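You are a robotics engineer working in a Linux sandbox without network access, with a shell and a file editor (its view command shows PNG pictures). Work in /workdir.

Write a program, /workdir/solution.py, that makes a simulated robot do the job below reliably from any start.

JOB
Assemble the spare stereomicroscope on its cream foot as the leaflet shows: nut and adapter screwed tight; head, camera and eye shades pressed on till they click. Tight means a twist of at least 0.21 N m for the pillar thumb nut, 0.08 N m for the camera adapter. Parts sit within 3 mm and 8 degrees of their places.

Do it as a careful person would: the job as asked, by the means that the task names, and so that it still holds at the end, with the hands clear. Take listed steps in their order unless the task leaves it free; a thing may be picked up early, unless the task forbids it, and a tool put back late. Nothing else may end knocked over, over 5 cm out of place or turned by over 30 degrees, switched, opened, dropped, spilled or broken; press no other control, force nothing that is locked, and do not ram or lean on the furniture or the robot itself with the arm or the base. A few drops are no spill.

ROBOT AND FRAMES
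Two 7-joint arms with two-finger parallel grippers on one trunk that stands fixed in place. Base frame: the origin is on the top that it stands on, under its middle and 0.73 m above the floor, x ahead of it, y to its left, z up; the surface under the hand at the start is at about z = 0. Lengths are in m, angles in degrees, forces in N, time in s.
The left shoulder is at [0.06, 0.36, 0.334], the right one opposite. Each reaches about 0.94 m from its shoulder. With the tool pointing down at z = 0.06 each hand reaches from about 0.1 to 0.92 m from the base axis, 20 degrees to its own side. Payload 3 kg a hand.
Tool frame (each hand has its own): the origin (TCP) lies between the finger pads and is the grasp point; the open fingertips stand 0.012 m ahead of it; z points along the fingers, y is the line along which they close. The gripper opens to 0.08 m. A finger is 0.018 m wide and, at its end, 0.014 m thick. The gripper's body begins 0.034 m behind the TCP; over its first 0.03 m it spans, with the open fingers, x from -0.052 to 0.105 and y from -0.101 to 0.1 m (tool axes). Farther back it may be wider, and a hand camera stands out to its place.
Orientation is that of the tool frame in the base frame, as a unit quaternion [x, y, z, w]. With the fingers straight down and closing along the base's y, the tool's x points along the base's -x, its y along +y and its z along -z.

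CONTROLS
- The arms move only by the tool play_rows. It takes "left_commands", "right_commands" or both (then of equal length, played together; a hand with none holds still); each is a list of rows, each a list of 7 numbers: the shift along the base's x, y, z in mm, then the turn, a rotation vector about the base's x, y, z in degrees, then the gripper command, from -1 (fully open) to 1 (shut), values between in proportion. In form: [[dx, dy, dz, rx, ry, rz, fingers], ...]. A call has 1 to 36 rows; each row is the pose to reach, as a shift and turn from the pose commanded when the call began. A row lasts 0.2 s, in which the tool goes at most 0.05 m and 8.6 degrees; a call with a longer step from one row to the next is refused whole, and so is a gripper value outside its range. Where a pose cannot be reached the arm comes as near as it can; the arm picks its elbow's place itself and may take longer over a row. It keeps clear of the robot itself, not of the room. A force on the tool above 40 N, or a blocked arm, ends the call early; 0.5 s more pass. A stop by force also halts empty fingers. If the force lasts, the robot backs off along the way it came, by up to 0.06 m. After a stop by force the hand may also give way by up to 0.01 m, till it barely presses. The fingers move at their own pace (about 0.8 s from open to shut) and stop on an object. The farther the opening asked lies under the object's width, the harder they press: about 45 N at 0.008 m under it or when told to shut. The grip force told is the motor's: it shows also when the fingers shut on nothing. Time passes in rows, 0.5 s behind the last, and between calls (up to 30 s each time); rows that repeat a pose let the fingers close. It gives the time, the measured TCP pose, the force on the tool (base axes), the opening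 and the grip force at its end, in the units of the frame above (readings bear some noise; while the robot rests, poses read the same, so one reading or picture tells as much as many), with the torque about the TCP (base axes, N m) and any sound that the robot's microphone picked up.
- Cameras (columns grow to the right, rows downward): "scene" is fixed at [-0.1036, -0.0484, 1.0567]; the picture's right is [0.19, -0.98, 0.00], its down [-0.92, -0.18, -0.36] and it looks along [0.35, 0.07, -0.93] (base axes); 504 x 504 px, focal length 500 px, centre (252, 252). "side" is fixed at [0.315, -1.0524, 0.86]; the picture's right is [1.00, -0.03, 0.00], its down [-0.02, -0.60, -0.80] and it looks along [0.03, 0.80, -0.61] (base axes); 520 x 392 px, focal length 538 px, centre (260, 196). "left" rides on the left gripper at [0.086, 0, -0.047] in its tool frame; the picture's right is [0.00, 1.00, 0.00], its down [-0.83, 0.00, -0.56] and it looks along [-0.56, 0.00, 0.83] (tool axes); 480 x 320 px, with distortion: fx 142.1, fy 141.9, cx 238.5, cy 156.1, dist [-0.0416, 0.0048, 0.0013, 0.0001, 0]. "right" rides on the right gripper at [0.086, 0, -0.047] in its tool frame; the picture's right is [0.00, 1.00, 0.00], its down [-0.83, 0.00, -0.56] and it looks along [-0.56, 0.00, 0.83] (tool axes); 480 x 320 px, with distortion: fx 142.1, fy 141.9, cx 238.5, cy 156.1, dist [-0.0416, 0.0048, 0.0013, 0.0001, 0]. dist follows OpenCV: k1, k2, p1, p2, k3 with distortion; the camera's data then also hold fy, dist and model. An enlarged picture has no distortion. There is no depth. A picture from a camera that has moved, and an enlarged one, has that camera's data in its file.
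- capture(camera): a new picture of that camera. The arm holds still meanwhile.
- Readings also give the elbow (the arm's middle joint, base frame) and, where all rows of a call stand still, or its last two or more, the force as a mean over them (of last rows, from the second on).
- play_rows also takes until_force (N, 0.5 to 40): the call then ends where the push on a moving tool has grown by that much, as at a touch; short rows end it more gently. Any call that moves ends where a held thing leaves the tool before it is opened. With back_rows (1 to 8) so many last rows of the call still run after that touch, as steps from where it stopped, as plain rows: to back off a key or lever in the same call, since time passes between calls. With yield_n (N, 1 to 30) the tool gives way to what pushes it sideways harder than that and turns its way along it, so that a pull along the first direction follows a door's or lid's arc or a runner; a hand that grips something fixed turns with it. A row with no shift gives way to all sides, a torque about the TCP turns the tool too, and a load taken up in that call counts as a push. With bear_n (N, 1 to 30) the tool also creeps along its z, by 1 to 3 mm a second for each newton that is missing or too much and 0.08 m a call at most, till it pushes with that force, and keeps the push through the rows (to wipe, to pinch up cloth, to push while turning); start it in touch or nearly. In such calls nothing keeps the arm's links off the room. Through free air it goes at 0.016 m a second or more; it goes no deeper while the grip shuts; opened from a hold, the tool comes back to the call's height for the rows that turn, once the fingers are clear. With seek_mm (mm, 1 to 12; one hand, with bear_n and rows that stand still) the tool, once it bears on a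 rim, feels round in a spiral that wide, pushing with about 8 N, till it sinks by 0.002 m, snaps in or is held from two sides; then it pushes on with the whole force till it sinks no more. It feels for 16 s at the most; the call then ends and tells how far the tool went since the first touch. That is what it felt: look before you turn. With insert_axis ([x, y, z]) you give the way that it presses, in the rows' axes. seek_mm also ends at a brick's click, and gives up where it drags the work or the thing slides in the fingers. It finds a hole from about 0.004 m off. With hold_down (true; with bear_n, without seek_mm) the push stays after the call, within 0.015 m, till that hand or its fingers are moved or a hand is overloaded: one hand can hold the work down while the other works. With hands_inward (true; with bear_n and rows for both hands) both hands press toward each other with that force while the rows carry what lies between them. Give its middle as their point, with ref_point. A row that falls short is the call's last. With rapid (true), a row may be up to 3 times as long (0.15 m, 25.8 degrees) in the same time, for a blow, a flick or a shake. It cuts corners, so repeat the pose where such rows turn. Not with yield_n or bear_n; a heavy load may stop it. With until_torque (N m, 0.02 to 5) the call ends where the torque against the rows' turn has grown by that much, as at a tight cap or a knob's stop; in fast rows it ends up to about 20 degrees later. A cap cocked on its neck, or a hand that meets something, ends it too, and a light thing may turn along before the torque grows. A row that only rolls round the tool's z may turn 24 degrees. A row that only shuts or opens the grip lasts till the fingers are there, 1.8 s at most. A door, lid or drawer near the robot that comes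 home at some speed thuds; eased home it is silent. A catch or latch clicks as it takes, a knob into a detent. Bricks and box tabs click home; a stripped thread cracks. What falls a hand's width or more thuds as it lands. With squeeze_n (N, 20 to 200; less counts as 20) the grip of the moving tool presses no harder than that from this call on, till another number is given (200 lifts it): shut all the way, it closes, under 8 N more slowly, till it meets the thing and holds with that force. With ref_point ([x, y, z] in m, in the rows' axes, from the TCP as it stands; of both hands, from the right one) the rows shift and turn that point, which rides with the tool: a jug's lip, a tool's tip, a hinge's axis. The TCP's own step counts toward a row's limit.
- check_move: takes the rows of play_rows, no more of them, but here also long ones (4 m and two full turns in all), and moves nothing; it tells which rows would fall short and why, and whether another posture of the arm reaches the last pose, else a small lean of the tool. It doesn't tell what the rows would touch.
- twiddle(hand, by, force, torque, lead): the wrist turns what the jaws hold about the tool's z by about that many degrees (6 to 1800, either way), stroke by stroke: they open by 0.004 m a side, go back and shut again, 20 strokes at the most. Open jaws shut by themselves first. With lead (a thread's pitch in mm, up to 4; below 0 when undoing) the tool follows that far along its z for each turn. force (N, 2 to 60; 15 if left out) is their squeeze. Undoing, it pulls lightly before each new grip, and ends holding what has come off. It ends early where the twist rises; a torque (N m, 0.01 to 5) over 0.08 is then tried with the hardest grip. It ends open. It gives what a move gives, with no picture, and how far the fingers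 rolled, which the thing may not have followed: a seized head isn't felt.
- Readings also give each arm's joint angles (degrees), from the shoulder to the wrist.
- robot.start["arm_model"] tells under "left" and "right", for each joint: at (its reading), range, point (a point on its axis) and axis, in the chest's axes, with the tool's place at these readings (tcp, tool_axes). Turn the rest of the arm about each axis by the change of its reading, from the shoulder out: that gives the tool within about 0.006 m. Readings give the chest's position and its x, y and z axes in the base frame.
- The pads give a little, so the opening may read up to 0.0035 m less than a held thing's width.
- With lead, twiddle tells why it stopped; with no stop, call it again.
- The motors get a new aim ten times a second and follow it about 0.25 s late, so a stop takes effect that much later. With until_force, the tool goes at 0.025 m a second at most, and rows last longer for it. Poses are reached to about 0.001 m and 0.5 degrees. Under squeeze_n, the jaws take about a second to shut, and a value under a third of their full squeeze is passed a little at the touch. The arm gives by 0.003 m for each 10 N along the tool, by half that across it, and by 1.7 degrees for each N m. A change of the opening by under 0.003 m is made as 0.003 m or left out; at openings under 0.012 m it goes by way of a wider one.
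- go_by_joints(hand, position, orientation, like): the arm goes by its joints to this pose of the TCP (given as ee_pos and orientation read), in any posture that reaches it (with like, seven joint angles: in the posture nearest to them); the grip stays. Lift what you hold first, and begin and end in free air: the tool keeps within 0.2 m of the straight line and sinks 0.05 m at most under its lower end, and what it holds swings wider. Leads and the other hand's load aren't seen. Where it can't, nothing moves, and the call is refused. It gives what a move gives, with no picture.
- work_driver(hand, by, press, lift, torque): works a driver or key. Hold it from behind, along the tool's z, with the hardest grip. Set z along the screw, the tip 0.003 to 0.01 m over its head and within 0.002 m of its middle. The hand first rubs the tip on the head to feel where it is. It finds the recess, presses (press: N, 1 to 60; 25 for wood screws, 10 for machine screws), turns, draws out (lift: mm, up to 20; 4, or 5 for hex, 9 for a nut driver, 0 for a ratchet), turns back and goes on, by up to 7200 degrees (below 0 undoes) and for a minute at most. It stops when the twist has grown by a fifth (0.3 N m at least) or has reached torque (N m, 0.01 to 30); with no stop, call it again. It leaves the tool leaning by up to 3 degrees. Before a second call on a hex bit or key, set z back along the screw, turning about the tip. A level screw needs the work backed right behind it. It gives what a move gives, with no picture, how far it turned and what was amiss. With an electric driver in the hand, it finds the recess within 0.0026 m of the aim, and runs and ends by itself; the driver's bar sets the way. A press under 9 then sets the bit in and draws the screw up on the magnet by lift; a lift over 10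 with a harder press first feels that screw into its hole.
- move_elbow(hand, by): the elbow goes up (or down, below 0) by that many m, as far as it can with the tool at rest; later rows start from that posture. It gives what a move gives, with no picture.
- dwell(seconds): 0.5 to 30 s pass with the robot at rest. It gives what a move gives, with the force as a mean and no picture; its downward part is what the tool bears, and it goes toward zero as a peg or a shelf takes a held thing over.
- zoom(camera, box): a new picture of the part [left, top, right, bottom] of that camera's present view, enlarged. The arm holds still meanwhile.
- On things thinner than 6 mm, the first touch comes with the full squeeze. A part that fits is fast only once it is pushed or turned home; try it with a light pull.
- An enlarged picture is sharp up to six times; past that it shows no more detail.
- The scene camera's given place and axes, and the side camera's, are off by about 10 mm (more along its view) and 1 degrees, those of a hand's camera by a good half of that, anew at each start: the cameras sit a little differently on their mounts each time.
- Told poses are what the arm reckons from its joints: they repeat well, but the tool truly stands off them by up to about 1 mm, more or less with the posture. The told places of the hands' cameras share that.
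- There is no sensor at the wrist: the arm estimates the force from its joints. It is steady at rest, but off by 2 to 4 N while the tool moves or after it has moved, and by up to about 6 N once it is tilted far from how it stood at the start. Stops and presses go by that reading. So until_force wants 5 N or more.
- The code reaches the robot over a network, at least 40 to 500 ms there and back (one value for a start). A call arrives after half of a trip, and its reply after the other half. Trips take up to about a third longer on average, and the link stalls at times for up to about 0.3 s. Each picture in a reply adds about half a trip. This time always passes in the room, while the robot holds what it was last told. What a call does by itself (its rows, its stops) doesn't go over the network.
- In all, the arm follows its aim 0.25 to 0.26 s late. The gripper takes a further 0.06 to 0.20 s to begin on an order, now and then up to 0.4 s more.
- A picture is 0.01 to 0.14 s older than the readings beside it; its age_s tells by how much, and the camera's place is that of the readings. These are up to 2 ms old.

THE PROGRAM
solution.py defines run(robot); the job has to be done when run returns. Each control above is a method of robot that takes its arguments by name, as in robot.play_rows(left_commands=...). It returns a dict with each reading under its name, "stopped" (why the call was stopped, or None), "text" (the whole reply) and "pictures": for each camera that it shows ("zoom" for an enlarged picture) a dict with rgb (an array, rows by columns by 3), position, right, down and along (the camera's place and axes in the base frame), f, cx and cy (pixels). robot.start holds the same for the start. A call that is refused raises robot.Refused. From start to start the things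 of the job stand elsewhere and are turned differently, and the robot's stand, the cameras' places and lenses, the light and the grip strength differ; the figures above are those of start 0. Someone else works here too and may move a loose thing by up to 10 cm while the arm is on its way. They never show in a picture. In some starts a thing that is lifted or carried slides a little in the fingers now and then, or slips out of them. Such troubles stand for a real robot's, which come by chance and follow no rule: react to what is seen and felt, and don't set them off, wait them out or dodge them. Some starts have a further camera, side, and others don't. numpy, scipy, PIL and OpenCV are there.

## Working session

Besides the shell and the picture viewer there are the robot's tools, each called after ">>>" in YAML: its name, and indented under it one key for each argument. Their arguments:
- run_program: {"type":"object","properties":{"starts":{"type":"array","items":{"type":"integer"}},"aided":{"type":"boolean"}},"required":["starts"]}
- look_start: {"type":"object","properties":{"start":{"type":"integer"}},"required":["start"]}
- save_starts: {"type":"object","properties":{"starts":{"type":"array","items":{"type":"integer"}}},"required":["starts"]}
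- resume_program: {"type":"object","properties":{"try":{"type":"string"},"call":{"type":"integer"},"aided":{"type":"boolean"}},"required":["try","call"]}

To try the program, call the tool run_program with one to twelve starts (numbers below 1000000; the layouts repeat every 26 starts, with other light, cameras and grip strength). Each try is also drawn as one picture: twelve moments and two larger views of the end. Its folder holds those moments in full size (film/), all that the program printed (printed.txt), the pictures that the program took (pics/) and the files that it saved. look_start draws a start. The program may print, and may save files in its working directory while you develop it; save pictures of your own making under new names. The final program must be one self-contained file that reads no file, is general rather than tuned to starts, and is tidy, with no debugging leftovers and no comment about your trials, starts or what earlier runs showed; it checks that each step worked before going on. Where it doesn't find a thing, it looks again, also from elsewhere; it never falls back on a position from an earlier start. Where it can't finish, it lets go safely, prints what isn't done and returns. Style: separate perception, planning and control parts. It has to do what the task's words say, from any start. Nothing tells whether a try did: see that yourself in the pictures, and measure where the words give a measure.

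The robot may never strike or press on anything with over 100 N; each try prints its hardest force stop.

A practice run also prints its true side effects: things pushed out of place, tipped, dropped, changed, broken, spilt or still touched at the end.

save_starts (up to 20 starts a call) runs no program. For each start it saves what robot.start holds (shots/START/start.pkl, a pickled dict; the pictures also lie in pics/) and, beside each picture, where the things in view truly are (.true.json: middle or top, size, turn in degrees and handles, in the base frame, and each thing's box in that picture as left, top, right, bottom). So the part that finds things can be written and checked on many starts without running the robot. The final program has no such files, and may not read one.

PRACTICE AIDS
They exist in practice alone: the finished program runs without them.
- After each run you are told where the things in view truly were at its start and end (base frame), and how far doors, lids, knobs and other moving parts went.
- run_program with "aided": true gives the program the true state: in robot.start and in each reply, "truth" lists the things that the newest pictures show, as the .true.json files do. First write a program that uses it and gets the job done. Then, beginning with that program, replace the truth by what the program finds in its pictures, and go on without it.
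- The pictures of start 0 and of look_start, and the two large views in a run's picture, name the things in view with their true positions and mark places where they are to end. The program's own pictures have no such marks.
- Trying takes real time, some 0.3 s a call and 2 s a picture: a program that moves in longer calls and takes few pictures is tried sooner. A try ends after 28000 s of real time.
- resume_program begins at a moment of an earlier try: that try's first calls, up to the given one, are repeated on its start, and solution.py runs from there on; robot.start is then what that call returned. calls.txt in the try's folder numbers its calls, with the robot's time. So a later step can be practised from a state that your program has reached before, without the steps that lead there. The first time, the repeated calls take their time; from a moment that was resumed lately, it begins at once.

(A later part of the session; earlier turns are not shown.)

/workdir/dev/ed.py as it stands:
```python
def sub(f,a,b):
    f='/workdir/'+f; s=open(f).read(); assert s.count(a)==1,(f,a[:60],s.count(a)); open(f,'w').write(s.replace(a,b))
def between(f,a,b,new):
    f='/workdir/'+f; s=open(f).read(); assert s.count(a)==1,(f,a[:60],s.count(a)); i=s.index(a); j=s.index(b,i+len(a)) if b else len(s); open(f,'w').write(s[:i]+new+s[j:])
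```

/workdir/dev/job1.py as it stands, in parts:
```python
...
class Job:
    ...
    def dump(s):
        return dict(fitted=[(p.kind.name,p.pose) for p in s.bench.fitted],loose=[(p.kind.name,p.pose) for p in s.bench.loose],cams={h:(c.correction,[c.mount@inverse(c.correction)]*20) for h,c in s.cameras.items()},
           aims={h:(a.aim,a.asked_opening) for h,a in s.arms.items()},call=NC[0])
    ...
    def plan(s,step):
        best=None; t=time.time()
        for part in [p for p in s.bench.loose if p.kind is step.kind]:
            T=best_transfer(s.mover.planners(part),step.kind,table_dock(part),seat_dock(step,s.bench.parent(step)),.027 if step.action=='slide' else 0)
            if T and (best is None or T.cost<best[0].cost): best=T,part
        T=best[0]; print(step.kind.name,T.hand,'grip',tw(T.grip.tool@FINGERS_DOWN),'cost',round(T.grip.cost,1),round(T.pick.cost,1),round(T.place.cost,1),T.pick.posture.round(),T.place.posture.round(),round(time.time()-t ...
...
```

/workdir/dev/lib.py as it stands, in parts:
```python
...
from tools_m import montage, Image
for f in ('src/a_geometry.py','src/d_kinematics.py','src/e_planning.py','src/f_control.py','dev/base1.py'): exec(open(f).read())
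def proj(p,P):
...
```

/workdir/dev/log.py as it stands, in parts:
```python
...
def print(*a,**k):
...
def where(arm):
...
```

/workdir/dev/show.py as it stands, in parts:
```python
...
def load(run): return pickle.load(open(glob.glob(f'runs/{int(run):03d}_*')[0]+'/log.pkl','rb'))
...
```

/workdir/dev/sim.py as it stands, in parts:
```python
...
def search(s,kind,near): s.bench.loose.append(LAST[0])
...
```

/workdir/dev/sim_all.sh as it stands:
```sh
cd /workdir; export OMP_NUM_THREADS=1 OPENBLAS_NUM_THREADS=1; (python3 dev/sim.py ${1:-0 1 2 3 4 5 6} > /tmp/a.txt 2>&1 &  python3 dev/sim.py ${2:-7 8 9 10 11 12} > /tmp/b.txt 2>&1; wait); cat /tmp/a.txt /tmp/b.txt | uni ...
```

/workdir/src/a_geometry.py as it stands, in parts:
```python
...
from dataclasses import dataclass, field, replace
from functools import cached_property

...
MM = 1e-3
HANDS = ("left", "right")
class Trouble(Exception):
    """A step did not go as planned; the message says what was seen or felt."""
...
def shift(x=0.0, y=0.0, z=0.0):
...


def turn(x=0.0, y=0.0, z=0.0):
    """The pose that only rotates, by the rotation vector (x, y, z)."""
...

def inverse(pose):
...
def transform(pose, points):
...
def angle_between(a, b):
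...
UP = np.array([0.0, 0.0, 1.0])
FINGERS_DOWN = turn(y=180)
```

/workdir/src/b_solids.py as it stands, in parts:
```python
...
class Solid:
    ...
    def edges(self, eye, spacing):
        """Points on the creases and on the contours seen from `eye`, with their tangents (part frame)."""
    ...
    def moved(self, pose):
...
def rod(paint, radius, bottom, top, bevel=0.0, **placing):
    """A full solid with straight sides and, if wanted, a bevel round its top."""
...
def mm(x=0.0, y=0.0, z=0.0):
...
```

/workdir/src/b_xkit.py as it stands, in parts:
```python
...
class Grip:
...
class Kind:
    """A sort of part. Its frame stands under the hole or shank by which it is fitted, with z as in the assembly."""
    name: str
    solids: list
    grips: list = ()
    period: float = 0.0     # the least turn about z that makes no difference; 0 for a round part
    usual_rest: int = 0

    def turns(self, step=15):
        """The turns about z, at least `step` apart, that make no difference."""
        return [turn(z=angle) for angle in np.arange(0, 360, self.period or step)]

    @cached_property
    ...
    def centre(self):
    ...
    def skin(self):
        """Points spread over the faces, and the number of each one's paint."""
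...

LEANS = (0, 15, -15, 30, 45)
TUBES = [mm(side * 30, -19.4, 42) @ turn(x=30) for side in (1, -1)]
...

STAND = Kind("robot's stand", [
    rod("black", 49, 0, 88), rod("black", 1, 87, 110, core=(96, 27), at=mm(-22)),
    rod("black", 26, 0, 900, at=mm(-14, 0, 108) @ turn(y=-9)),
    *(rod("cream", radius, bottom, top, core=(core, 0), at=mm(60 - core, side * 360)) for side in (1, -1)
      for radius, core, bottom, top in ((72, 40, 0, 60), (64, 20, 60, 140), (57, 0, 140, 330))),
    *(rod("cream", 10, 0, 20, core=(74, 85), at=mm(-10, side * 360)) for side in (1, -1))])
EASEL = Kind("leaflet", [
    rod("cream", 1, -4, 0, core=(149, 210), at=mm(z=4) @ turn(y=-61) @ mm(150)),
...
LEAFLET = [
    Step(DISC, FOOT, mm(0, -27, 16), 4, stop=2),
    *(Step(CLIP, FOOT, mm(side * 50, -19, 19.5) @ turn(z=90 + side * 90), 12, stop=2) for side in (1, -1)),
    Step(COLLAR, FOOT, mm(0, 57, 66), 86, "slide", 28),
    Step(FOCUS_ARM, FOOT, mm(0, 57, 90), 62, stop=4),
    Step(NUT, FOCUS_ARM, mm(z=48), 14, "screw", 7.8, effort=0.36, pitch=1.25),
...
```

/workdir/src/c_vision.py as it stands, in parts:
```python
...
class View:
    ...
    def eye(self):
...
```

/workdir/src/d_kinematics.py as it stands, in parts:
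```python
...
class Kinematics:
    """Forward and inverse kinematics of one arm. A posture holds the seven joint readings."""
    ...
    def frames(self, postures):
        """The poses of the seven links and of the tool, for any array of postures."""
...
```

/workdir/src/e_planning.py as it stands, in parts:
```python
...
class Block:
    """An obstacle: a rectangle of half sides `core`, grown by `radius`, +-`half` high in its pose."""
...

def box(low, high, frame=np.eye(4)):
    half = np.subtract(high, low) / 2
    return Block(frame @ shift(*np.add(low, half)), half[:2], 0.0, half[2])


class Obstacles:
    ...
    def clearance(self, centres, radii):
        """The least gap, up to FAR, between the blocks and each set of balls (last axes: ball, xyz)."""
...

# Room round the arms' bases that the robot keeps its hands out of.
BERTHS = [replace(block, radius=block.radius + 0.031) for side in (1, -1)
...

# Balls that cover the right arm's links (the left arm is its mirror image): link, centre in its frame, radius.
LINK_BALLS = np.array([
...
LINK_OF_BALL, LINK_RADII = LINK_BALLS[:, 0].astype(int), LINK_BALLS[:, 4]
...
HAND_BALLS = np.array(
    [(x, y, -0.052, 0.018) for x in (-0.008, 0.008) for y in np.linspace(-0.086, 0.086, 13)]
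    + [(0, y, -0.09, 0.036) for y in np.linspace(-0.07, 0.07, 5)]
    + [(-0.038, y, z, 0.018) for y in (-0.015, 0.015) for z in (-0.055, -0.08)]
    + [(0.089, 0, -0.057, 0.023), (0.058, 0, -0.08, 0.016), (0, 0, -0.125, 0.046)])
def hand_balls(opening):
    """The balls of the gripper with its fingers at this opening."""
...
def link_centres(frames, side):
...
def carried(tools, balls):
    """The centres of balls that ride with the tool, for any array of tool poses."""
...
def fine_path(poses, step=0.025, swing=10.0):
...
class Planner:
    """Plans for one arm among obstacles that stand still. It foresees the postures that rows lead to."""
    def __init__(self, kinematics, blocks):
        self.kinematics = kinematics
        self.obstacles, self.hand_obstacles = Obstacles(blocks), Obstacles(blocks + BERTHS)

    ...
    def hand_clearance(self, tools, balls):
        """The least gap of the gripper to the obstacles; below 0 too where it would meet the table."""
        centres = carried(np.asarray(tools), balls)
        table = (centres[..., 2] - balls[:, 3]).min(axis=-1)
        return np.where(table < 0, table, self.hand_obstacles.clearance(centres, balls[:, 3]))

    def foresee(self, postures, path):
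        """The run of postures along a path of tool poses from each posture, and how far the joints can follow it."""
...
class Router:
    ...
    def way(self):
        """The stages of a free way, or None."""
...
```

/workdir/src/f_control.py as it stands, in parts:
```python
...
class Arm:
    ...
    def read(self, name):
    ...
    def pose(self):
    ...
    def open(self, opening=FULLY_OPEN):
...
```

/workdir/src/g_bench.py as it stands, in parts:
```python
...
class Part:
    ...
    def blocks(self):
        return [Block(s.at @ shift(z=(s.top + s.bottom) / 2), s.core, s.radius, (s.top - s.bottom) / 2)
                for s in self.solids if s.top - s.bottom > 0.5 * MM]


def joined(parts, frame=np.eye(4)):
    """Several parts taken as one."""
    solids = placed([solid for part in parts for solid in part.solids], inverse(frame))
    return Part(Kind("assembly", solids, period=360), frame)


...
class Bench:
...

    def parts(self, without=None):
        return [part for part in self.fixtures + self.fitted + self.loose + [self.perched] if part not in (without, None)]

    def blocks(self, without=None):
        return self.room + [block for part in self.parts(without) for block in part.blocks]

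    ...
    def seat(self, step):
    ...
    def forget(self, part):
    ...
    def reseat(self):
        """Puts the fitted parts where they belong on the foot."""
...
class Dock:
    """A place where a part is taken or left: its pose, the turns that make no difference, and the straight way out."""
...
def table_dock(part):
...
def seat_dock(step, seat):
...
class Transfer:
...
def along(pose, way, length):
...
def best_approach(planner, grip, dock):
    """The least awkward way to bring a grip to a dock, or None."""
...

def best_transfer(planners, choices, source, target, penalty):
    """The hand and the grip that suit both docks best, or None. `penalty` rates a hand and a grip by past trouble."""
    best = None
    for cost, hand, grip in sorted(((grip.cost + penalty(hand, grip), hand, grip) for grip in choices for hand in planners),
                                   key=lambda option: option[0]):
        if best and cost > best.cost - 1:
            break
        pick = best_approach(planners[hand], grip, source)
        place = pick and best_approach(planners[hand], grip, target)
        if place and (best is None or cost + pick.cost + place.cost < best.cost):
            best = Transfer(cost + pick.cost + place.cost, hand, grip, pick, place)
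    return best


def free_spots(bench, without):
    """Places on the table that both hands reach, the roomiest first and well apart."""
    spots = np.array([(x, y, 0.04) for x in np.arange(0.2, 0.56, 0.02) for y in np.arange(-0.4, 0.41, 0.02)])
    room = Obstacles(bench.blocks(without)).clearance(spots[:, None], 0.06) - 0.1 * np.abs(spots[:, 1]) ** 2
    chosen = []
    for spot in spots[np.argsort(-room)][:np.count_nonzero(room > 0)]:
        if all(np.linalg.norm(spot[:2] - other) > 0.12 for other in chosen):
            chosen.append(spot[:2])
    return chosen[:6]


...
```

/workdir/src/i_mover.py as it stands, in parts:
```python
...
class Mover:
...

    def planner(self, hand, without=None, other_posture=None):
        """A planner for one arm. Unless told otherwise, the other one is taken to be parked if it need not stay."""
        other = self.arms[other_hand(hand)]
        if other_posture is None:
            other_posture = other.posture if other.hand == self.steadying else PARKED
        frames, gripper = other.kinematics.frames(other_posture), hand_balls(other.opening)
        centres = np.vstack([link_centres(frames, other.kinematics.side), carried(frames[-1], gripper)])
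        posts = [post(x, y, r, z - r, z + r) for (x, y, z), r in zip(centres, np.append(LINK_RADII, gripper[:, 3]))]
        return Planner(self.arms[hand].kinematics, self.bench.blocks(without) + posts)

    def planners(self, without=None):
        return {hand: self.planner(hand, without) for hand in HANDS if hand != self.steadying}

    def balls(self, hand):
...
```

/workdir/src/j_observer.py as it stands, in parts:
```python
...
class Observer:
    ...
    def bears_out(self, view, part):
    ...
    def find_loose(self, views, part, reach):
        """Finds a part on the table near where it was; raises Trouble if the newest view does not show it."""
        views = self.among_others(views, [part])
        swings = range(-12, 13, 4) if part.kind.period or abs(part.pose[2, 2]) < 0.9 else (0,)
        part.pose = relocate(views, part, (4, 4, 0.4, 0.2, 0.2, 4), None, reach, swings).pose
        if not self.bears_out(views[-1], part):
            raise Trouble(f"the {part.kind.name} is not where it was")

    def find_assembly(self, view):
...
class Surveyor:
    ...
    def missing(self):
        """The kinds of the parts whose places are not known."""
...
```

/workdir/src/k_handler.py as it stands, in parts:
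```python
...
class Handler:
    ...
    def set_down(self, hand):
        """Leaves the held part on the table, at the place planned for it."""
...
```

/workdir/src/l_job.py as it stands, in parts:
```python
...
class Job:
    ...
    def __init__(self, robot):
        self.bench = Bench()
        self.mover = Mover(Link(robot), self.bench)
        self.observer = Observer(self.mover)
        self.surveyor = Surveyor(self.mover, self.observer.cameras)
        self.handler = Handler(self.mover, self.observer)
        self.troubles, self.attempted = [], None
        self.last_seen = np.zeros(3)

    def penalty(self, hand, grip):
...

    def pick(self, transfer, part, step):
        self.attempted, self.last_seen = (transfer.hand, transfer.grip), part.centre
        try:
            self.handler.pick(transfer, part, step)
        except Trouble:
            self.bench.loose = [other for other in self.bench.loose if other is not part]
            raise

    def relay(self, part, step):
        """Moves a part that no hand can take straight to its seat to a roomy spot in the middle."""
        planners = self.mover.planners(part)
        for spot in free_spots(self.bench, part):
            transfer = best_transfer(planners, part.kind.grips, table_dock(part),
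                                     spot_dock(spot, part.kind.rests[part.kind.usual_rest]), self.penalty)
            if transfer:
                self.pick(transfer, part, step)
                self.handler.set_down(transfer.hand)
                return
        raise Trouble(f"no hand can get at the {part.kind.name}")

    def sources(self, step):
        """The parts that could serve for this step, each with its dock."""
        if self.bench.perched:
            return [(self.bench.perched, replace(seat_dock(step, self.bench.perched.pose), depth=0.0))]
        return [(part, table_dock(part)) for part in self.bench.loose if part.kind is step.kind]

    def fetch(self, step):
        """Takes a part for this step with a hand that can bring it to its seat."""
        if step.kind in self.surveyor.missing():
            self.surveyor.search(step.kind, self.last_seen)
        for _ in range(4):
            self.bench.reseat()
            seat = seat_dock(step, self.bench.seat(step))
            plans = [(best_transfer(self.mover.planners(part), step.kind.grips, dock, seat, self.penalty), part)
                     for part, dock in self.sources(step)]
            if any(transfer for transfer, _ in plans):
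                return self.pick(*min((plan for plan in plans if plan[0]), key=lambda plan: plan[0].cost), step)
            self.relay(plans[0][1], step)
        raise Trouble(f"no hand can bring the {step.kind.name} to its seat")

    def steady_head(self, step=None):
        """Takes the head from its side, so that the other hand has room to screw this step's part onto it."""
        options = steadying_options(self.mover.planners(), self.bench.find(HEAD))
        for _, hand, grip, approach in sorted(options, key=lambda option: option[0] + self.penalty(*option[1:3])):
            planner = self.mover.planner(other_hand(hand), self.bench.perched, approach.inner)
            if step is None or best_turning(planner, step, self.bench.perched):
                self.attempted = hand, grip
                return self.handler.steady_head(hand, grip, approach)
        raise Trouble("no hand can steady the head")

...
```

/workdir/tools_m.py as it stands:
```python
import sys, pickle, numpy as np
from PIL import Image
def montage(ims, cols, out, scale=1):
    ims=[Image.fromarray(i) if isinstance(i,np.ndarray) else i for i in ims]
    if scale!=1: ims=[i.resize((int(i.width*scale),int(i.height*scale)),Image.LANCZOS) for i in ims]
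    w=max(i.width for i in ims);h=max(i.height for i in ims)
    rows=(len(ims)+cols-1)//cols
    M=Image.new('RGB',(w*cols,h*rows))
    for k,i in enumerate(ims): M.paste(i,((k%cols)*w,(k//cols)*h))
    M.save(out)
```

```bash
cd /workdir && cat > dev/t_probe3.py <<'E'
exec(open('/workdir/dev/show.py').read().split("if __name__")[0])
import re
P=pickle.load(open('runs/033_start1/probe.pkl','rb'))+pickle.load(open('runs/032_start1/probe.pkl','rb')); st=pickle.load(open('shots/1/start.pkl','rb'))
K={h:Kinematics(h,st) for h in HANDS}
B=Part(STAND,np.eye(4)).blocks; base=Obstacles(B[3:]); base.FAR=.2
n=len(HAND_BALLS); rows=[]; data=[]
for p in P:
    m=re.search(r'\(row (\d+): ([^;]*);',p['text']); op=p.get('open',.08); hb=hand_balls(op)
    k=K[p['hand']]; pl=Planner(k,B)
    path=fine_path([p['aim'],p['path'][0]])[1:]; n0=len(path)-1; (Q,),(c,)=pl.foresee(p['q'][None],path+p['path'][1:]); Q=Q[:c]
    last=int(m[1])-1 if m else len(p['path'])
    for i in range(min(last+1,len(p['path']),len(Q)-n0)):
        if i==last and ('body' not in m[2] or i==0): continue
        q=Q[n0+i]; T=p['path'][i]; fr=k.frames(q); C=link_centres(fr,k.side); H=carried(T,hb)
        if abs(T[1,3])<.14: continue
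        c=lambda o,s:float(o.clearance(H[s],hb[s,3]))*1000
        sel=LINK_OF_BALL>3; side=np.sign(T[1,3])
        data.append((i==last,T,op,q,p['hand']))
        rows.append((i==last,c(base,slice(n,None)),c(base,slice(0,n-3)),c(base,slice(n-3,n-1)),float(base.clearance(C[sel],LINK_RADII[sel]))*1000,op*1000,angle_between(T[:3,2],-UP),np.degrees(np.arctan2(side*T[1,3]-.36,T[0,3]-.06)),np.hypot(side*T[1,3]-.36,T[0,3]-.06)*1000,T[2,3]*1000,(p['hand']=='left')==(side>0)))
pickle.dump(data,open('dev/probe_data.pkl','wb'))
R=np.array(rows); np.set_printoptions(precision=0)
print('stop finger body camera arm open lean az r z own')
S=R[(R[:,0]==1)&(R[:,1]<45)]; print(S[np.argsort(S[:,7])])
ok=R[R[:,0]==0]
for j,name in enumerate(('finger','body','camera','arm')): print(name,np.sort(ok[:,1+j])[:16])
E
python3 dev/t_probe3.py
```

```text
stop finger body camera arm open lean az r z own
[[   1.   -1.   26.  101.   92.   80.   45. -114.  145.   24.    1.]
 [   1.    1.   31.   19.   82.   80.   45. -113.  135.   27.    1.]
 [   1.    5.   34.   25.   86.   80.   45. -112.  140.   32.    1.]
 [   1.    9.   33.   34.   87.   80.   45. -108.  145.   36.    1.]
 [   1.   22.   31.   64.   98.   80.   45.  -99.  140.   26.    1.]
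 [   1.   25.   23.   63.   85.   80.   20.  -96.  165.   29.    0.]
 [   1.   27.   23.  120.   86.   80.   20.  -96.  165.   32.    0.]
 [   1.   27.   25.   43.   76.   80.   20.  -96.  160.   31.    0.]
 [   1.   18.   58.   22.   92.   80.   45.  -92.  130.   25.    1.]
 [   1.   10.   38.   32.   65.   80.   45.  -90.  135.   28.    0.]
 [   1.   31.   66.   27.   76.   80.   45.  -85.  135.   26.    0.]
 [   1.    7.   43.   39.   86.   80.   70.  -85.  105.   19.    0.]
 [   1.   25.   28.   64.   86.   80.   20.  -83.  165.   22.    0.]
 [   1.   30.   67.   60.  110.   80.   70.  -82.  125.   33.    1.]
 [   1.   42.   70.   27.   79.   80.   45.  -80.  135.   29.    0.]
 [   1.   37.   23.  134.   64.   80.    0.  -79.  178.   42.    0.]
 [   1.   32.   72.   68.  119.   80.   70.  -78.  135.   31.    0.]
 [   1.   27.   53.   24.   90.   80.   45.  -77.  130.   25.    1.]
 [   1.   38.   65.   28.   98.   80.   45.  -77.  135.   19.    1.]
 [   1.   39.   33.  141.   93.   80.   20.  -76.  170.   40.    0.]
 [   1.   31.   33.  130.   98.   80.   20.  -75.  175.   17.    0.]
 [   1.   20.   55.   46.   99.   80.   70.  -74.  110.   25.    0.]
 [   1.   44.   73.   26.   80.   80.   45.  -74.  135.   33.    0.]
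 [   1.   40.   29.   56.   63.   80.    0.  -74.  178.   40.    0.]
 [   1.   45.   74.   26.   80.   80.   45.  -68.  135.   36.    0.]
 [   1.   -1.   36.   26.   81.   80.   70.  -68.   90.   20.    0.]
 [   1.    1.   41.   25.   84.   80.   70.  -67.   90.   18.    0.]
 [   1.  -11.   29.   21.   75.   80.   70.  -66.   85.   19.    0.]
 [   1.   -1.   39.   26.   85.   80.   70.  -65.   90.   16.    0.]
 [   1.   12.   58.   51.  106.   80.   70.  -63.  115.   34.    1.]
 [   1.    1.   45.   31.   92.   80.   70.  -61.   95.   25.    1.]
 [   1.   41.   76.   26.   82.   80.   45.  -60.  135.   28.    0.]
 [   1.   29.   22.  121.   35.   80.    0.  -58.  152.   29.    0.]
 [   1.   14.   60.   41.  103.   80.   70.  -57.  105.   35.    1.]
 [   1.   32.   69.   26.   88.   80.   45.  -57.  135.   17.    0.]
 [   1.   29.   70.   26.   90.   80.   45.  -55.  135.   30.    0.]
 [   1.    1.   45.   40.   97.   80.   70.  -54.  105.   23.    0.]
 [   1.   28.   68.   26.   96.   80.   45.  -54.  135.   27.    1.]
 [   1.   42.   76.   25.   83.   80.   45.  -53.  135.   21.    0.]
 [   1.   20.   65.   51.  113.   80.   70.  -51.  115.   37.    0.]
 [   1.   31.   64.   26.   94.   80.   45.  -50.  135.   16.    1.]
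 [   1.   39.   71.   20.   97.   80.   45.  -48.  130.   22.    1.]
 [   1.   42.   66.   28.   82.   30.   45.  -41.  135.   32.    0.]
 [   1.    6.   47.   30.   90.   30.   70.  -41.   95.   20.    1.]
 [   1.   40.   34.  100.   88.   30.   45.  -41.  140.   35.    0.]
 [   1.   45.   72.   26.   84.   30.   45.  -40.  135.   28.    0.]
 [   1.   40.   34.  109.  107.   30.   45.  -39.  140.   25.    1.]
 [   1.   24.   66.   46.  108.   30.   70.  -38.  110.   28.    1.]
 [   1.   19.   61.   41.  102.   30.   70.  -38.  105.   25.    0.]
 [   1.    0.   41.   21.   82.   30.   70.  -38.   85.   17.    0.]
 [   1.   29.   71.   51.  114.   30.   70.  -38.  115.   38.    0.]
 [   1.   29.   71.   51.  113.   30.   70.  -36.  115.   34.    0.]
 [   1.   44.   73.   20.   97.   30.   45.  -35.  130.   35.    1.]
 [   1.   40.   33.  116.   92.   30.   45.  -35.  140.   36.    0.]
 [   1.   40.   33.  112.  106.   30.   45.  -34.  140.   29.    0.]
 [   1.   44.   71.   27.   84.   30.   45.  -33.  135.   28.    0.]
 [   1.   28.   34.   26.   38.   80.   30.  -31.  142.   32.    0.]
 [   1.    2.   44.   26.   86.   30.   70.  -28.   90.   20.    1.]
 [   1.   40.   33.  114.  105.   30.   45.  -25.  140.   32.    0.]
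 [   1.   44.   72.   20.   97.   30.   45.  -23.  130.   29.    1.]
 [   1.   40.   34.  102.   90.   30.   45.  -23.  140.   27.    0.]
 [   1.   44.   73.   20.   80.   30.   45.  -22.  130.   37.    0.]
 [   1.    0.   41.   21.   82.   30.   70.  -22.   85.   18.    0.]
 [   1.   23.   65.   46.  107.   30.   70.  -22.  110.   27.    0.]
 [   1.   40.   33.  128.   99.   30.   45.  -22.  140.   39.    1.]
 [   1.   41.   34.  106.  108.   30.   45.  -21.  140.   31.    0.]
 [   1.   41.   24.  133.   24.   80.   30.  -20.  172.   30.    0.]
 [   1.   40.   33.  113.  107.   30.   45.  -19.  140.   35.    1.]
 [   1.   42.   34.  124.   29.   80.   30.  -17.  121.   39.    0.]
 [   1.   19.   56.   36.   97.   80.   70.   -7.  100.   26.    1.]
 [   1.   41.   68.   21.   96.   80.   45.   -5.  130.   18.    1.]
 [   1.    2.   40.   21.   81.   80.   70.   -3.   85.   16.    1.]
 [   1.   26.   65.   46.  107.   80.   70.   -2.  110.   32.    1.]
 [   1.   43.   70.   21.   97.   80.   45.    2.  130.   22.    1.]
 [   1.   37.   66.   22.   91.   80.   45.    4.  130.   31.    1.]
 [   1.   44.   29.  130.   47.   80.   20.    5.  175.   19.    0.]]
finger [-7. -3. -1.  1.  2.  3.  3.  3.  4.  5.  5.  5.  5.  5.  6.  7.]
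body [27. 28. 28. 29. 30. 30. 30. 30. 31. 31. 32. 32. 33. 33. 33. 33.]
camera [24. 25. 25. 25. 25. 26. 26. 26. 26. 26. 26. 27. 27. 29. 29. 30.]
arm [-31. -26. -21. -21. -20. -15. -14. -13. -10.  -7.  -7.  -4.  -2.  -2.   0.   0.]
```

```bash
cd /workdir && python3 - <<'E'
exec(open('dev/ed.py').read())
between('src/e_planning.py',"# Room round the arms' bases","# Balls that cover the right arm's",'''# The room round the arms' bases that the robot keeps its grippers' bodies out of.
BERTHS = Obstacles([replace(block_round(solid), radius=solid.radius + 0.031) for solid in ARM_BASES])

''')
sub('src/e_planning.py','''def box(low''','''def block_round(solid):
    return Block(solid.at @ shift(z=(solid.top + solid.bottom) / 2), solid.core, solid.radius, (solid.top - solid.bottom) / 2)


def box(low''')
between('src/g_bench.py',"        return [Block(s.at","\n\ndef joined","        return [block_round(solid) for solid in self.solids if solid.top - solid.bottom > 0.5 * MM]\n")
sub('src/e_planning.py',"self.obstacles, self.hand_obstacles = Obstacles(blocks), Obstacles(blocks + BERTHS)","self.obstacles = Obstacles(blocks)")
sub('src/e_planning.py','''        return np.where(table < 0, table, self.hand_obstacles.clearance(centres, balls[:, 3]))''','''        room, bulky = self.obstacles.clearance(centres, balls[:, 3]), balls[:, 3] > 0.015
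        if bulky.any():
            room = np.minimum(room, BERTHS.clearance(centres[..., bulky, :], balls[bulky, 3]))
        return np.where(table < 0, table, room)''')
between('src/b_xkit.py','STAND = Kind','EASEL = Kind','''ARM_BASES = [solid.moved(mm(60, side * 360)) for side in (1, -1) for solid in (
    rod("cream", 10, 0, 20, core=(74, 85), at=mm(-70)), rod("cream", 72, 0, 60, core=(40, 0), at=mm(-40)),
    rod("cream", 64, 60, 140, core=(20, 0), at=mm(-20)), rod("cream", 57, 140, 330))]
STAND = Kind("robot's stand", [rod("black", 49, 0, 88), rod("black", 1, 87, 110, core=(96, 27), at=mm(-22)),
                               rod("black", 26, 0, 900, at=mm(-14, 0, 108) @ turn(y=-9)), *ARM_BASES])
''')
sub('src/b_xkit.py','LEANS = (0, 15, -15, 30, 45)','LEANS = (0, 15, -15, 30, -25, 42, 51)')
E
bash dev/sim_all.sh;  python3 dev/why.py 1:0 3:6 4:12 4:14 5:6 5:11 5:16 6:11 6:12 7:0 7:1 8:12 9:1 11:16 | grep -v pickable
```

```text
0 stageR2 stageL1 stageR3 stop R3 focusL1 pillaR1 focusR2 focusL3 lightL0 zoom L2 zoom L1 binocL0 camerL5 HOLDR1/38/90 camerR1 eyepiL0 eyepiL1 eye sL1 eye sL2 resets 59 rows 2119 17 s
1 stageR6 stageR2 stageR2 stop L4 focusR2 pillaR2 focusR2 focusR2 lightL0 zoom L2 zoom L2 binocL0 camerR7 HOLDL2/-38/90 camerR3 eyepiL0 eyepiR0 eye sR1 eye sL2 resets 80 rows 2098 22 s
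2 stageR1 stageL2 stageL12 stop R4 focusL2 pillaL1 focusL2 focusL3 lightL1 zoom L2 zoom R2 binocL1 camerR6 HOLDR2/38/90 camerL0 eyepiL1 eyepiR1 eye sR1 eye sR1 resets 80 rows 2067 24 s
focus wheel: no hand can get at the focus wheel
3 stageR1 stageR2 stageL4 stop R4 focusL1 pillaR0 focusL2 FAIL:focus wheel lightL0 zoom L2 zoom R1 binocL1 camerL5 HOLDL2/-38/90 camerL6 eyepiL1 eyepiL2 eye sR1 eye sL2 resets 65 rows 2126 21 s
camera adapter: no hand can get at the camera adapter
4 stageL1 stageR1 stageL1 stop R3 focusR4 pillaR5 focusL5 focusR4 lightR1 zoom L1 zoom R8 binocL2 FAIL:camera adapter camerR0 eyepiL0 eyepiL6 eye sR2 eye sR2 resets 65 rows 2077 26 s
focus wheel: no hand can get at the focus wheel
binocular head: no hand can get at the binocular head
5 stageR5 stageL1 stageL2 stop L3 focusR1 pillaR0 focusL2 FAIL:focus wheel lightL2 zoom L0 zoom R1 FAIL:binocular head camerR5 HOLDR2/38/90 camerL0 eyepiL2 eyepiR3 eye sL0 eye sL4 resets 58 rows 1777 20 s
binocular head: no hand can get at the binocular head
camera adapter: the left arm has no free way
6 stageR1 stageR2 stageR1 stop L3 focusR1 pillaR0 focusR3 focusR5 lightL0 zoom L3 zoom R0 FAIL:binocular head camerL12 camerL17 camerL22 FAIL:camera adapter camerL0 eyepiL1 eyepiR0 eye sL0 eye sR0 resets 60 rows 1864 26 s
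stage disc: no hand can get at the stage disc
stage clip: no hand can get at the stage clip
7 FAIL:stage disc stageR5 FAIL:stage clip stop R4 focusL1 pillaL0 focusL1 focusL4 lightL1 zoom L1 zoom L4 binocR5 camerL5 HOLDL1/-38/90 camerL0 eyepiR0 eyepiR0 eye sR1 eye sR1 resets 56 rows 1824 23 s
camera adapter: no hand can get at the camera adapter
8 stageR4 stageL2 stageR2 stop R4 focusR1 pillaR1 focusL1 focusL3 lightR0 zoom L0 zoom L6 binocL0 FAIL:camera adapter camerL0 eyepiL0 eyepiR2 eye sL1 eye sL4 resets 64 rows 2023 26 s
9 stageR2 stageL6 stageR4r stageR1 stop R4 focusL1 pillaL1 focusR1 focusR1 lightL3 zoom L0 zoom R7 binocL1 camerL6 HOLDL1/-38/90 camerL3 eyepiL1 eyepiR2 eye sR1 eye sR0 resets 87 rows 2197 19 s
10 stageL2 stageL2 stageR2 stop R4 focusR1 pillaL0 focusR3 focusR2 lightR1 zoom L0 zoom L0 binocL1 camerR10 HOLDL4/-38/90 camerL2 eyepiL1 eyepiL4 eye sR1 eye sR4 resets 75 rows 2011 26 s
eye shade: the left arm has no free way
11 stageR1 stageR3 stageR4r stageR5 stop R4 focusL1 pillaR0 focusR1 focusR3 lightR0 zoom L2 zoom L1 binocR1 camerL6 HOLDL2/-38/90 camerL1 eyepiL0 eyepiL3 eye sR1 eye sL7 eye sL12 eye sL17 FAIL:eye shade resets 77 rows 2424 36 s
12 stageL2 stageR2 stageR3 stop L3 focusR2 pillaR2 focusL4 focusL2 lightR1 zoom L0 zoom L1 binocL1 camerR7 HOLDR1/38/90 camerL2 eyepiR0 eyepiR2 eye sR0 eye sR0 resets 66 rows 2163 21 s
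3 focus wheel [167. 299.] 0 [('l', {'body': 132, 'finger': 72}), ('r', {'body': 132, 'finger': 72})] [(245, 'stage clip'), (267, 'stage disc'), (273, 'focus wheel')]
5 focus wheel [  6. 228.] 0 [('l', {'finger': 103, 'body': 104}), ('r', {'finger': 103, 'body': 104})] [(211, 'camera adapter'), (296, 'eye shade'), (336, 'eyepiece')]
5 binocular head [ 442. -268.] -83 [('l', {'body': 2}), ('r', {'body': 2})] [(107, 'camera'), (195, 'eye shade'), (209, 'eyepiece')]
6 binocular head [ 332. -100.] -87 [('l', {'finger': 2}), ('r', {'finger': 2})] [(75, 'eyepiece'), (110, 'eye shade'), (119, 'eyepiece')]
7 stage disc [121. 472.] 0 [('l', {'finger': 234, 'body': 336, 'noIK': 2, 'follow': 2}), ('r', {'finger': 234, 'body': 336, 'noIK': 4})] [(133, 'stage clip'), (213, 'binocular head'), (223, 'stage clip')]
7 stage clip [174. 350.] -162 [('l', {'body': 84, 'finger': 18}), ('r', {'body': 84, 'finger': 18})] [(103, 'binocular head'), (103, 'stage clip'), (147, 'focus wheel')]
8 camera adapter [92.  5.] 11 [('l', {'finger': 52, 'body': 8}), ('r', {'finger': 52, 'body': 8})] [(109, 'eye shade'), (234, 'binocular head'), (242, 'light ring')]
```

```bash
cd /workdir && python3 - <<'E'
exec(open('dev/ed.py').read())
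sub('src/a_geometry.py','from functools import cached_property','from functools import cache, cached_property')
between('src/e_planning.py',"# The room round the arms' bases","# Balls that cover the right arm's",'''# The room round the arms' bases that the robot keeps its grippers' bodies out of.
BERTHS = Obstacles([replace(block_round(solid), radius=solid.radius + 0.024) for solid in ARM_BASES])

''')
sub('src/e_planning.py','''            room = np.minimum(room, BERTHS.clearance(centres[..., bulky, :], balls[bulky, 3]))''','''            radii = balls[bulky, 3] + 7 * MM * (balls[bulky, 0] < 0.05)
            room = np.minimum(room, BERTHS.clearance(centres[..., bulky, :], radii))''')
between('src/g_bench.py','def free_spots',None,'''@cache
def spare_grips(kind):
    """Grips from all round a part, some of them with the fingertips only, for moving it about the table."""
    points, itself = np.vstack([kind.skin[0], kind.hull]), Obstacles(Part(kind, np.eye(4)).blocks)
    faces = [np.eye(4)]
    if kind.period:
        faces = [turn(z=angle) for angle in (0, 90, 180, 270)] + [turn(x=90), turn(x=-90)]
    found = []
    for face, pitch, back, aside in itertools.product(faces, range(-180, 180, 10), range(0, 36, 5), (0, -6, 6)):
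        tool = shift(*kind.centre) @ face @ turn(y=pitch) @ mm(aside, 0, back) @ FINGERS_DOWN
        x, y, z = transform(inverse(tool), points).T
        off_pad = np.maximum(np.abs(x) - 9 * MM, np.abs(z - MM) - 11 * MM)
        core, rim = y[off_pad < -2 * MM], y[off_pad < 3 * MM]
        if len(core) and np.ptp(rim) - 2.5 * MM < np.ptp(core) < 0.064:
            tool, width = tool @ shift(y=(core.min() + core.max()) / 2), np.ptp(y[off_pad < 0])
            balls = hand_balls(width + 14 * MM)
            if itself.clearance(carried(tool, balls), balls[:, 3]) > 3 * MM:
                touching = np.abs(y - (core.min() + core.max()) / 2) > width / 2 - MM
                hold = min(-off_pad[touching].min() / MM, 7)
                found.append(Grip(tool, width, 8 - hold + np.hypot(aside, back) / 10))
    return found


def free_spots(bench):
    """Places on the table that both hands reach, the roomiest first and well apart."""
    spots = np.array([(x, y, 0.04) for x in np.arange(0.2, 0.56, 0.02) for y in np.arange(-0.4, 0.41, 0.02)])
    room = Obstacles(bench.blocks()).clearance(spots[:, None], 0.06) - 0.1 * np.abs(spots[:, 1]) ** 2
    chosen = []
    for spot in spots[np.argsort(-room)][:np.count_nonzero(room > 0)]:
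        if all(np.linalg.norm(spot[:2] - other) > 0.12 for other in chosen):
            chosen.append(spot[:2])
    return chosen[:6]


def spot_dock(spot, rest):
    return Dock(shift(*spot) @ rest, [inverse(rest) @ turn(z=angle) @ rest for angle in range(0, 360, 15)], UP, 0.1, 14 * MM)
''')
E
cat > dev/t_spare.py <<'E'
__name__='x'; exec(open('/workdir/dev/sim.py').read())
for k in dict.fromkeys(s.kind for s in LEAFLET):
    t=time.time(); G=spare_grips(k); print(k.name,len(G),'%.1fs'%(time.time()-t),sorted({round(g.width*1000) for g in G}),'cost %.1f %.1f'%(min(g.cost for g in G),max(g.cost for g in G)),'rests',[round(angle_between(r[:3,2],UP)) for r in k.rests])
E
python3 dev/t_spare.py
```

```text
stage disc 418 0.1s [55, 56] cost 1.0 7.5 rests [0, 180, 90]
stage clip 2266 0.5s [1, 7, 16, 17, 18, 44] cost 1.0 8.9 rests [0, 160, 90, 90, 90]
stop collar 3800 0.8s [24, 30, 31, 36, 37] cost 1.0 8.7 rests [0, 180, 90, 90, 90, 90, 90, 90, 90, 90]
focus arm 663 0.7s [15, 16, 17, 18, 30, 33, 34, 40, 48, 59] cost 1.0 10.4 rests [0, 172, 32, 32, 90, 90, 90, 90, 90, 90]
pillar thumb nut 454 0.1s [29, 30] cost 1.0 8.3 rests [0, 180, 90]
focus wheel 482 0.1s [36, 37] cost 1.0 8.3 rests [0, 180, 90]
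light ring 423 0.2s [50, 51, 56, 57, 58, 59] cost 1.0 7.9 rests [0, 180, 80]
zoom objective 326 0.2s [37, 38, 42, 43, 51, 52] cost 1.0 8.8 rests [0, 80, 180]
zoom ring 508 0.1s [54, 55, 56] cost 1.0 8.0 rests [0, 180, 90]
binocular head 716 0.7s [17, 33, 34, 39, 52, 55, 56, 63] cost 1.0 9.7 rests [0, 156, 73, 90, 150, 90, 90]
camera adapter 547 0.2s [22, 27, 28] cost 1.0 9.1 rests [0, 90, 180]
camera 519 0.3s [39, 40, 42, 43, 44] cost 1.0 8.3 rests [0, 180, 90]
eyepiece 526 0.2s [20, 27, 28, 29] cost 1.0 8.4 rests [0, 90, 180]
eye shade 355 0.1s [30, 31, 32, 35, 36] cost 1.0 8.7 rests [0, 180, 82]
```

```bash
cd /workdir && python3 - <<'E'
exec(open('dev/ed.py').read())
between('src/g_bench.py','@cache\ndef spare_grips','def free_spots','''def pinch(points, tool):
    """What the pads meet of a part's points: the middle, the width, and how many mm the contacts are from the
    pads' edges. None if the contacts do not face each other."""
    x, y, z = transform(inverse(tool), points).T
    inset = np.minimum(9 * MM - np.abs(x), 11 * MM - np.abs(z - MM))
    if not (inset > 2 * MM).any():
        return None
    low, high = y[inset > -3 * MM].min(), y[inset > -3 * MM].max()
    contacts = [(inset > 2 * MM) & (np.abs(y - side) < 1.2 * MM) for side in (low, high)]
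    if not all(contact.any() for contact in contacts) or np.hypot(*(
            along[contacts[0]].mean() - along[contacts[1]].mean() for along in (x, z))) > 4 * MM:
        return None
    return (low + high) / 2, high - low, min(inset[contact].max() for contact in contacts) / MM


@cache
def spare_grips(kind):
    """Grips from all round a part, some of them with the fingertips only, for moving it about the table."""
    points, itself = np.vstack([kind.skin[0], kind.hull]), Obstacles(Part(kind, np.eye(4)).blocks)
    faces = [np.eye(4)]
    if kind.period:
        faces = [turn(z=angle) for angle in range(0, int(kind.period), 90)] + [turn(x=90), turn(x=-90)]
    found = []
    for face, pitch, back, aside in itertools.product(faces, range(-180, 180, 10), range(0, 36, 5), (0, -6, 6)):
        tool = shift(*kind.centre) @ face @ turn(y=pitch) @ mm(aside, 0, back) @ FINGERS_DOWN
        middle, width, inset = pinch(points, tool) or (0, 0, 0)
        tool, balls = tool @ shift(y=middle), hand_balls(width + 14 * MM)
        if 0.012 < width < 0.064 and itself.clearance(carried(tool, balls), balls[:, 3]) > 3 * MM:
            found.append(Grip(tool, width, 11 - min(inset, 7) + np.hypot(aside, back) / 10))
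    return found


''')
between('src/g_bench.py','def best_transfer','def pinch','''def best_transfer(planners, choices, source, targets, penalty):
    """The hand and the grip that best suit the source and one of the targets, which are listed by preference; or None.
    `penalty` rates a hand and a grip by past trouble."""
    found = []
    for cost, hand, grip in sorted(((grip.cost + penalty(hand, grip), hand, grip) for grip in choices for hand in planners),
                                   key=lambda option: option[0]):
        if len(found) > 20 or any(cost > transfer.cost - 1 for transfer in found):
            break
        pick = best_approach(planners[hand], grip, source)
        place = pick and next(filter(None, (best_approach(planners[hand], grip, target) for target in targets)), None)
        if place:
            found.append(Transfer(cost + pick.cost + place.cost, hand, grip, pick, place))
    return min(found, key=lambda transfer: transfer.cost, default=None)


''')
sub('src/g_bench.py','''    def parts(self, without=None):
        return [part for part in self.fixtures + self.fitted + self.loose + [self.perched] if part not in (without, None)]

    def blocks(self, without=None):
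        return self.room + [block for part in self.parts(without) for block in part.blocks]''','''    def parts(self, *without):
        return [part for part in self.fixtures + self.fitted + self.loose + [self.perched] if part not in (*without, None)]

    def blocks(self, *without):
        return self.room + [block for part in self.parts(*without) for block in part.blocks]''')
sub('src/i_mover.py','def planner(self, hand, without=None, other_posture=None):','def planner(self, hand, *without, other_posture=None):')
sub('src/i_mover.py','self.bench.blocks(without)','self.bench.blocks(*without)')
sub('src/i_mover.py','''    def planners(self, without=None):
        return {hand: self.planner(hand, without)''','''    def planners(self, *without):
        return {hand: self.planner(hand, *without)''')
sub('src/l_job.py','self.bench.perched, approach.inner)','self.bench.perched, other_posture=approach.inner)')
sub('src/e_planning.py','''        table = (centres[..., 2] - balls[:, 3]).min(axis=-1)
        room, bulky''','''        table = (centres[..., 2] - balls[:, 3]).min(axis=-1) - MM
        room, bulky''')
between('src/l_job.py','    def pick(self','    def steady_head','''    def pick(self, transfer, part, step):
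        self.attempted, self.last_seen = (transfer.hand, transfer.grip), part.centre
        self.handler.pick(transfer, part, step)

    def plan_fetch(self, part, step, *without):
        """The best transfer of a part to its seat, or None."""
        source = replace(seat_dock(step, part.pose), depth=0.0) if part is self.bench.perched else table_dock(part)
        return best_transfer(self.mover.planners(part, *without), step.kind.grips, source,
                             [seat_dock(step, self.bench.seat(step))], self.penalty)

    def plan_relay(self, part):
        """The best transfer of a part to a roomy spot, the right way up or else nearer to that; or None."""
        kind, planners, spots = part.kind, self.mover.planners(part), free_spots(self.bench)
        rests = [kind.rests[kind.usual_rest]] + [rest for rest in kind.rests if 0.9 > rest[2, 2] > part.pose[2, 2] + 0.5]
        return next(filter(None, (best_transfer(planners, kind.grips + spare_grips(kind), table_dock(part),
                                                [spot_dock(spot, rest) for spot in spots], self.penalty)
                                  for rest in rests)), None)

    def make_way(self, part, step):
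        """Moves a part that no hand can take straight to its seat, or a neighbour that is in the way."""
        ends = np.array([part.centre, self.bench.seat(step)[:3, 3]])[:, :2]
        apart = {other: np.linalg.norm(other.centre[:2] - ends, axis=1).min() for other in self.bench.loose}
        options = []
        for other in sorted(apart, key=apart.get)[:5]:
            transfer = apart[other] < 0.18 and self.plan_relay(other)
            if transfer:
                in_vain = other is not part and not self.plan_fetch(part, step, other)
                options.append((transfer.cost + 20 * in_vain + 15 * self.moved.count(other), transfer, other))
        if not options:
            raise Trouble(f"no hand can get at the {part.kind.name}")
        _, transfer, other = min(options, key=lambda option: option[0])
        self.moved.append(other)
        self.pick(transfer, other, step)
        self.handler.set_down(transfer.hand)

    def fetch(self, step):
        """Takes a part for this step with a hand that can bring it to its seat."""
        if step.kind in self.surveyor.missing():
            self.surveyor.search(step.kind, self.last_seen)
        for _ in range(5):
            self.bench.reseat()
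            parts = [self.bench.perched] if self.bench.perched else [p for p in self.bench.loose if p.kind is step.kind]
            plans = [(transfer, part) for part in parts for transfer in [self.plan_fetch(part, step)] if transfer]
            if plans:
                return self.pick(*min(plans, key=lambda plan: plan[0].cost), step)
            self.make_way(parts[0], step)
        raise Trouble(f"no hand can bring the {step.kind.name} to its seat")

''')
sub('src/l_job.py','''        self.troubles, self.attempted = [], None
        self.last_seen''','''        self.troubles, self.attempted, self.moved = [], None, []
        self.last_seen''')
sub('src/l_job.py','''        self.troubles, self.attempted = [], None
        for attempt''','''        self.troubles, self.attempted, self.moved = [], None, []
        for attempt''')
sub('src/j_observer.py','''        if not self.bears_out(views[-1], part):
            raise Trouble(f"the {part.kind.name} is not where it was")''','''        if not self.bears_out(views[-1], part):
            self.bench.forget(part)
            raise Trouble(f"the {part.kind.name} is not where it was")''')
sub('src/b_xkit.py','grips: list = ()','grips: list = field(default_factory=list)')
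E
python3 dev/t_spare.py | cut -c1-100; bash dev/sim_all.sh
```

```text
stage disc 418 0.1s [56] cost 4.0 10.5 rests [0, 180, 90]
stage clip 1718 0.6s [17, 18, 44] cost 4.0 12.0 rests [0, 160, 90, 90, 90]
stop collar 2590 0.7s [24, 31, 37] cost 4.0 11.7 rests [0, 180, 90, 90, 90, 90, 90, 90, 90, 90]
focus arm 479 0.7s [15, 16, 17, 18, 30, 34, 40, 48, 59] cost 4.0 12.5 rests [0, 172, 32, 32, 90, 90,
pillar thumb nut 454 0.1s [30] cost 4.0 10.7 rests [0, 180, 90]
focus wheel 476 0.1s [37] cost 4.0 11.0 rests [0, 180, 90]
light ring 419 0.2s [51, 53, 58, 59] cost 4.0 10.9 rests [0, 180, 80]
zoom objective 324 0.2s [37, 38, 43, 52] cost 4.0 11.6 rests [0, 80, 180]
zoom ring 508 0.1s [55, 56] cost 4.0 11.0 rests [0, 180, 90]
binocular head 464 0.8s [17, 39, 56] cost 4.0 12.0 rests [0, 156, 73, 90, 150, 90, 90]
camera adapter 547 0.2s [22, 28] cost 4.0 11.6 rests [0, 90, 180]
camera 519 0.3s [40, 44] cost 4.0 11.6 rests [0, 180, 90]
eyepiece 526 0.2s [20, 29] cost 4.0 11.4 rests [0, 90, 180]
eye shade 349 0.1s [31, 32, 33, 36] cost 4.0 11.1 rests [0, 180, 82]
0 stageR2 stageL1 stageR3 stop R3 focusL1 pillaR1 focusR2 focusL3 lightL0 zoom L2 zoom L1 binocL0 camerL5 HOLDR1/38/90 camerR1 eyepiL0 eyepiL1 eye sL1 eye sL2 resets 59 rows 2119 16 s
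1 stageR6 stageR2 stageR2 stop L4 focusR2 pillaR2 focusR2 focusR2 lightL0 zoom L2 zoom L2 binocL0 camerR7 HOLDL2/-38/90 camerR3 eyepiL0 eyepiR0 eye sR1 eye sL2 resets 80 rows 2098 21 s
2 stageR1 stageL2 stageL12 stop R4 focusL2 pillaL1 focusL2 focusL3 lightL1 zoom L2 zoom R2 binocL1 camerR6 HOLDR2/38/90 camerL0 eyepiL1 eyepiR1 eye sR1 eye sR1 resets 79 rows 2074 24 s
3 stageR1 stageR2 stageL4 stop R4 focusL1 pillaR0 focusL2 focusR9r focusL1 lightL0 zoom L2 zoom R1 binocL1 camerL5 HOLDL2/-38/90 camerL6 eyepiL1 eyepiL2 eye sR1 eye sL2 resets 77 rows 2414 28 s
4 stageL1 stageR1 stageL1 stop R3 focusR4 pillaR5 focusL5 focusR4 lightR1 zoom L1 zoom L7 binocL2 camerL7r camerL5 HOLDR2/-38/90 camerR0 eyepiL0 eyepiL5 eye sR2 eye sR2 resets 80 rows 2358 31 s
5 stageR5 stageL1 stageL2 stop L3 focusR1 pillaR0 focusL2 focusR12r focusR3 lightL2 zoom L0 zoom R1 binocR8r binocR1 camerR5 HOLDR2/38/90 camerL0 eyepiL2 eyepiR3 eye sL0 eye sL4 resets 73 rows 2262 31 s
camera adapter: the left arm has no free way
6 stageR1 stageR2 stageR1 stop L3 focusR1 pillaR0 focusR3 focusR5 lightL0 zoom L3 zoom R0 eyepiL1r binocL1 camerL12 camerL17 camerL22 FAIL:camera adapter camerL0 eyepiL1 eyepiR2 eye sL0 eye sR0 resets 74 rows 2071 23 s
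7 stageL12 stageR5 binocR8r stageL9 stop R4 focusL1 pillaL0 focusL1 focusL4 lightL1 zoom L1 zoom L4 binocL0 camerL5 HOLDL1/-38/90 camerL0 eyepiR0 eyepiR0 eye sR1 eye sR1 resets 75 rows 2130 27 s
8 stageR4 stageL2 stageR2 stop R4 focusR1 pillaR1 focusL1 focusL3 lightR0 zoom L0 zoom L5 binocL0 camerR11r camerR3 HOLDL2/-38/90 camerL0 eyepiL0 eyepiR2 eye sL1 eye sL4 resets 70 rows 2461 32 s
9 stageR2 stageL6 stageR3r stageR1 stop R4 focusL1 pillaL1 focusR1 focusR1 lightL3 zoom L0 zoom R6 binocL1 camerL6 HOLDL1/-38/90 camerL3 eyepiL1 eyepiR2 eye sR1 eye sR0 resets 84 rows 2237 22 s
10 stageL2 stageL2 stageR2 stop R4 focusR1 pillaL0 focusR3 focusR2 lightR1 zoom L0 zoom L0 binocL1 camerR10 HOLDL4/-38/90 camerL2 eyepiL1 eyepiL4 eye sR1 eye sR4 resets 75 rows 2011 24 s
eye shade: the left arm has no free way
eye shade: the right arm has no free way
eye shade: the left arm has no free way
11 stageR1 stageR3 stageR4r stageR3 stop R4 focusL1 pillaR0 focusR1 focusR3 lightR0 zoom L2 zoom L1 binocR1 camerL6 HOLDL2/-38/90 camerL1 eyepiL0 eyepiL3 eye sR1 eye sL7 eye sR8 eye sL12 FAIL:eye shade resets 77 rows 2489 41 s
12 stageL2 stageR2 stageR3 stop L3 focusR2 pillaR2 focusL4 focusL2 lightR1 zoom L0 zoom L1 binocL1 camerR7 HOLDR1/38/90 camerL2 eyepiR0 eyepiR2 eye sR0 eye sR0 resets 66 rows 2163 15 s
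```

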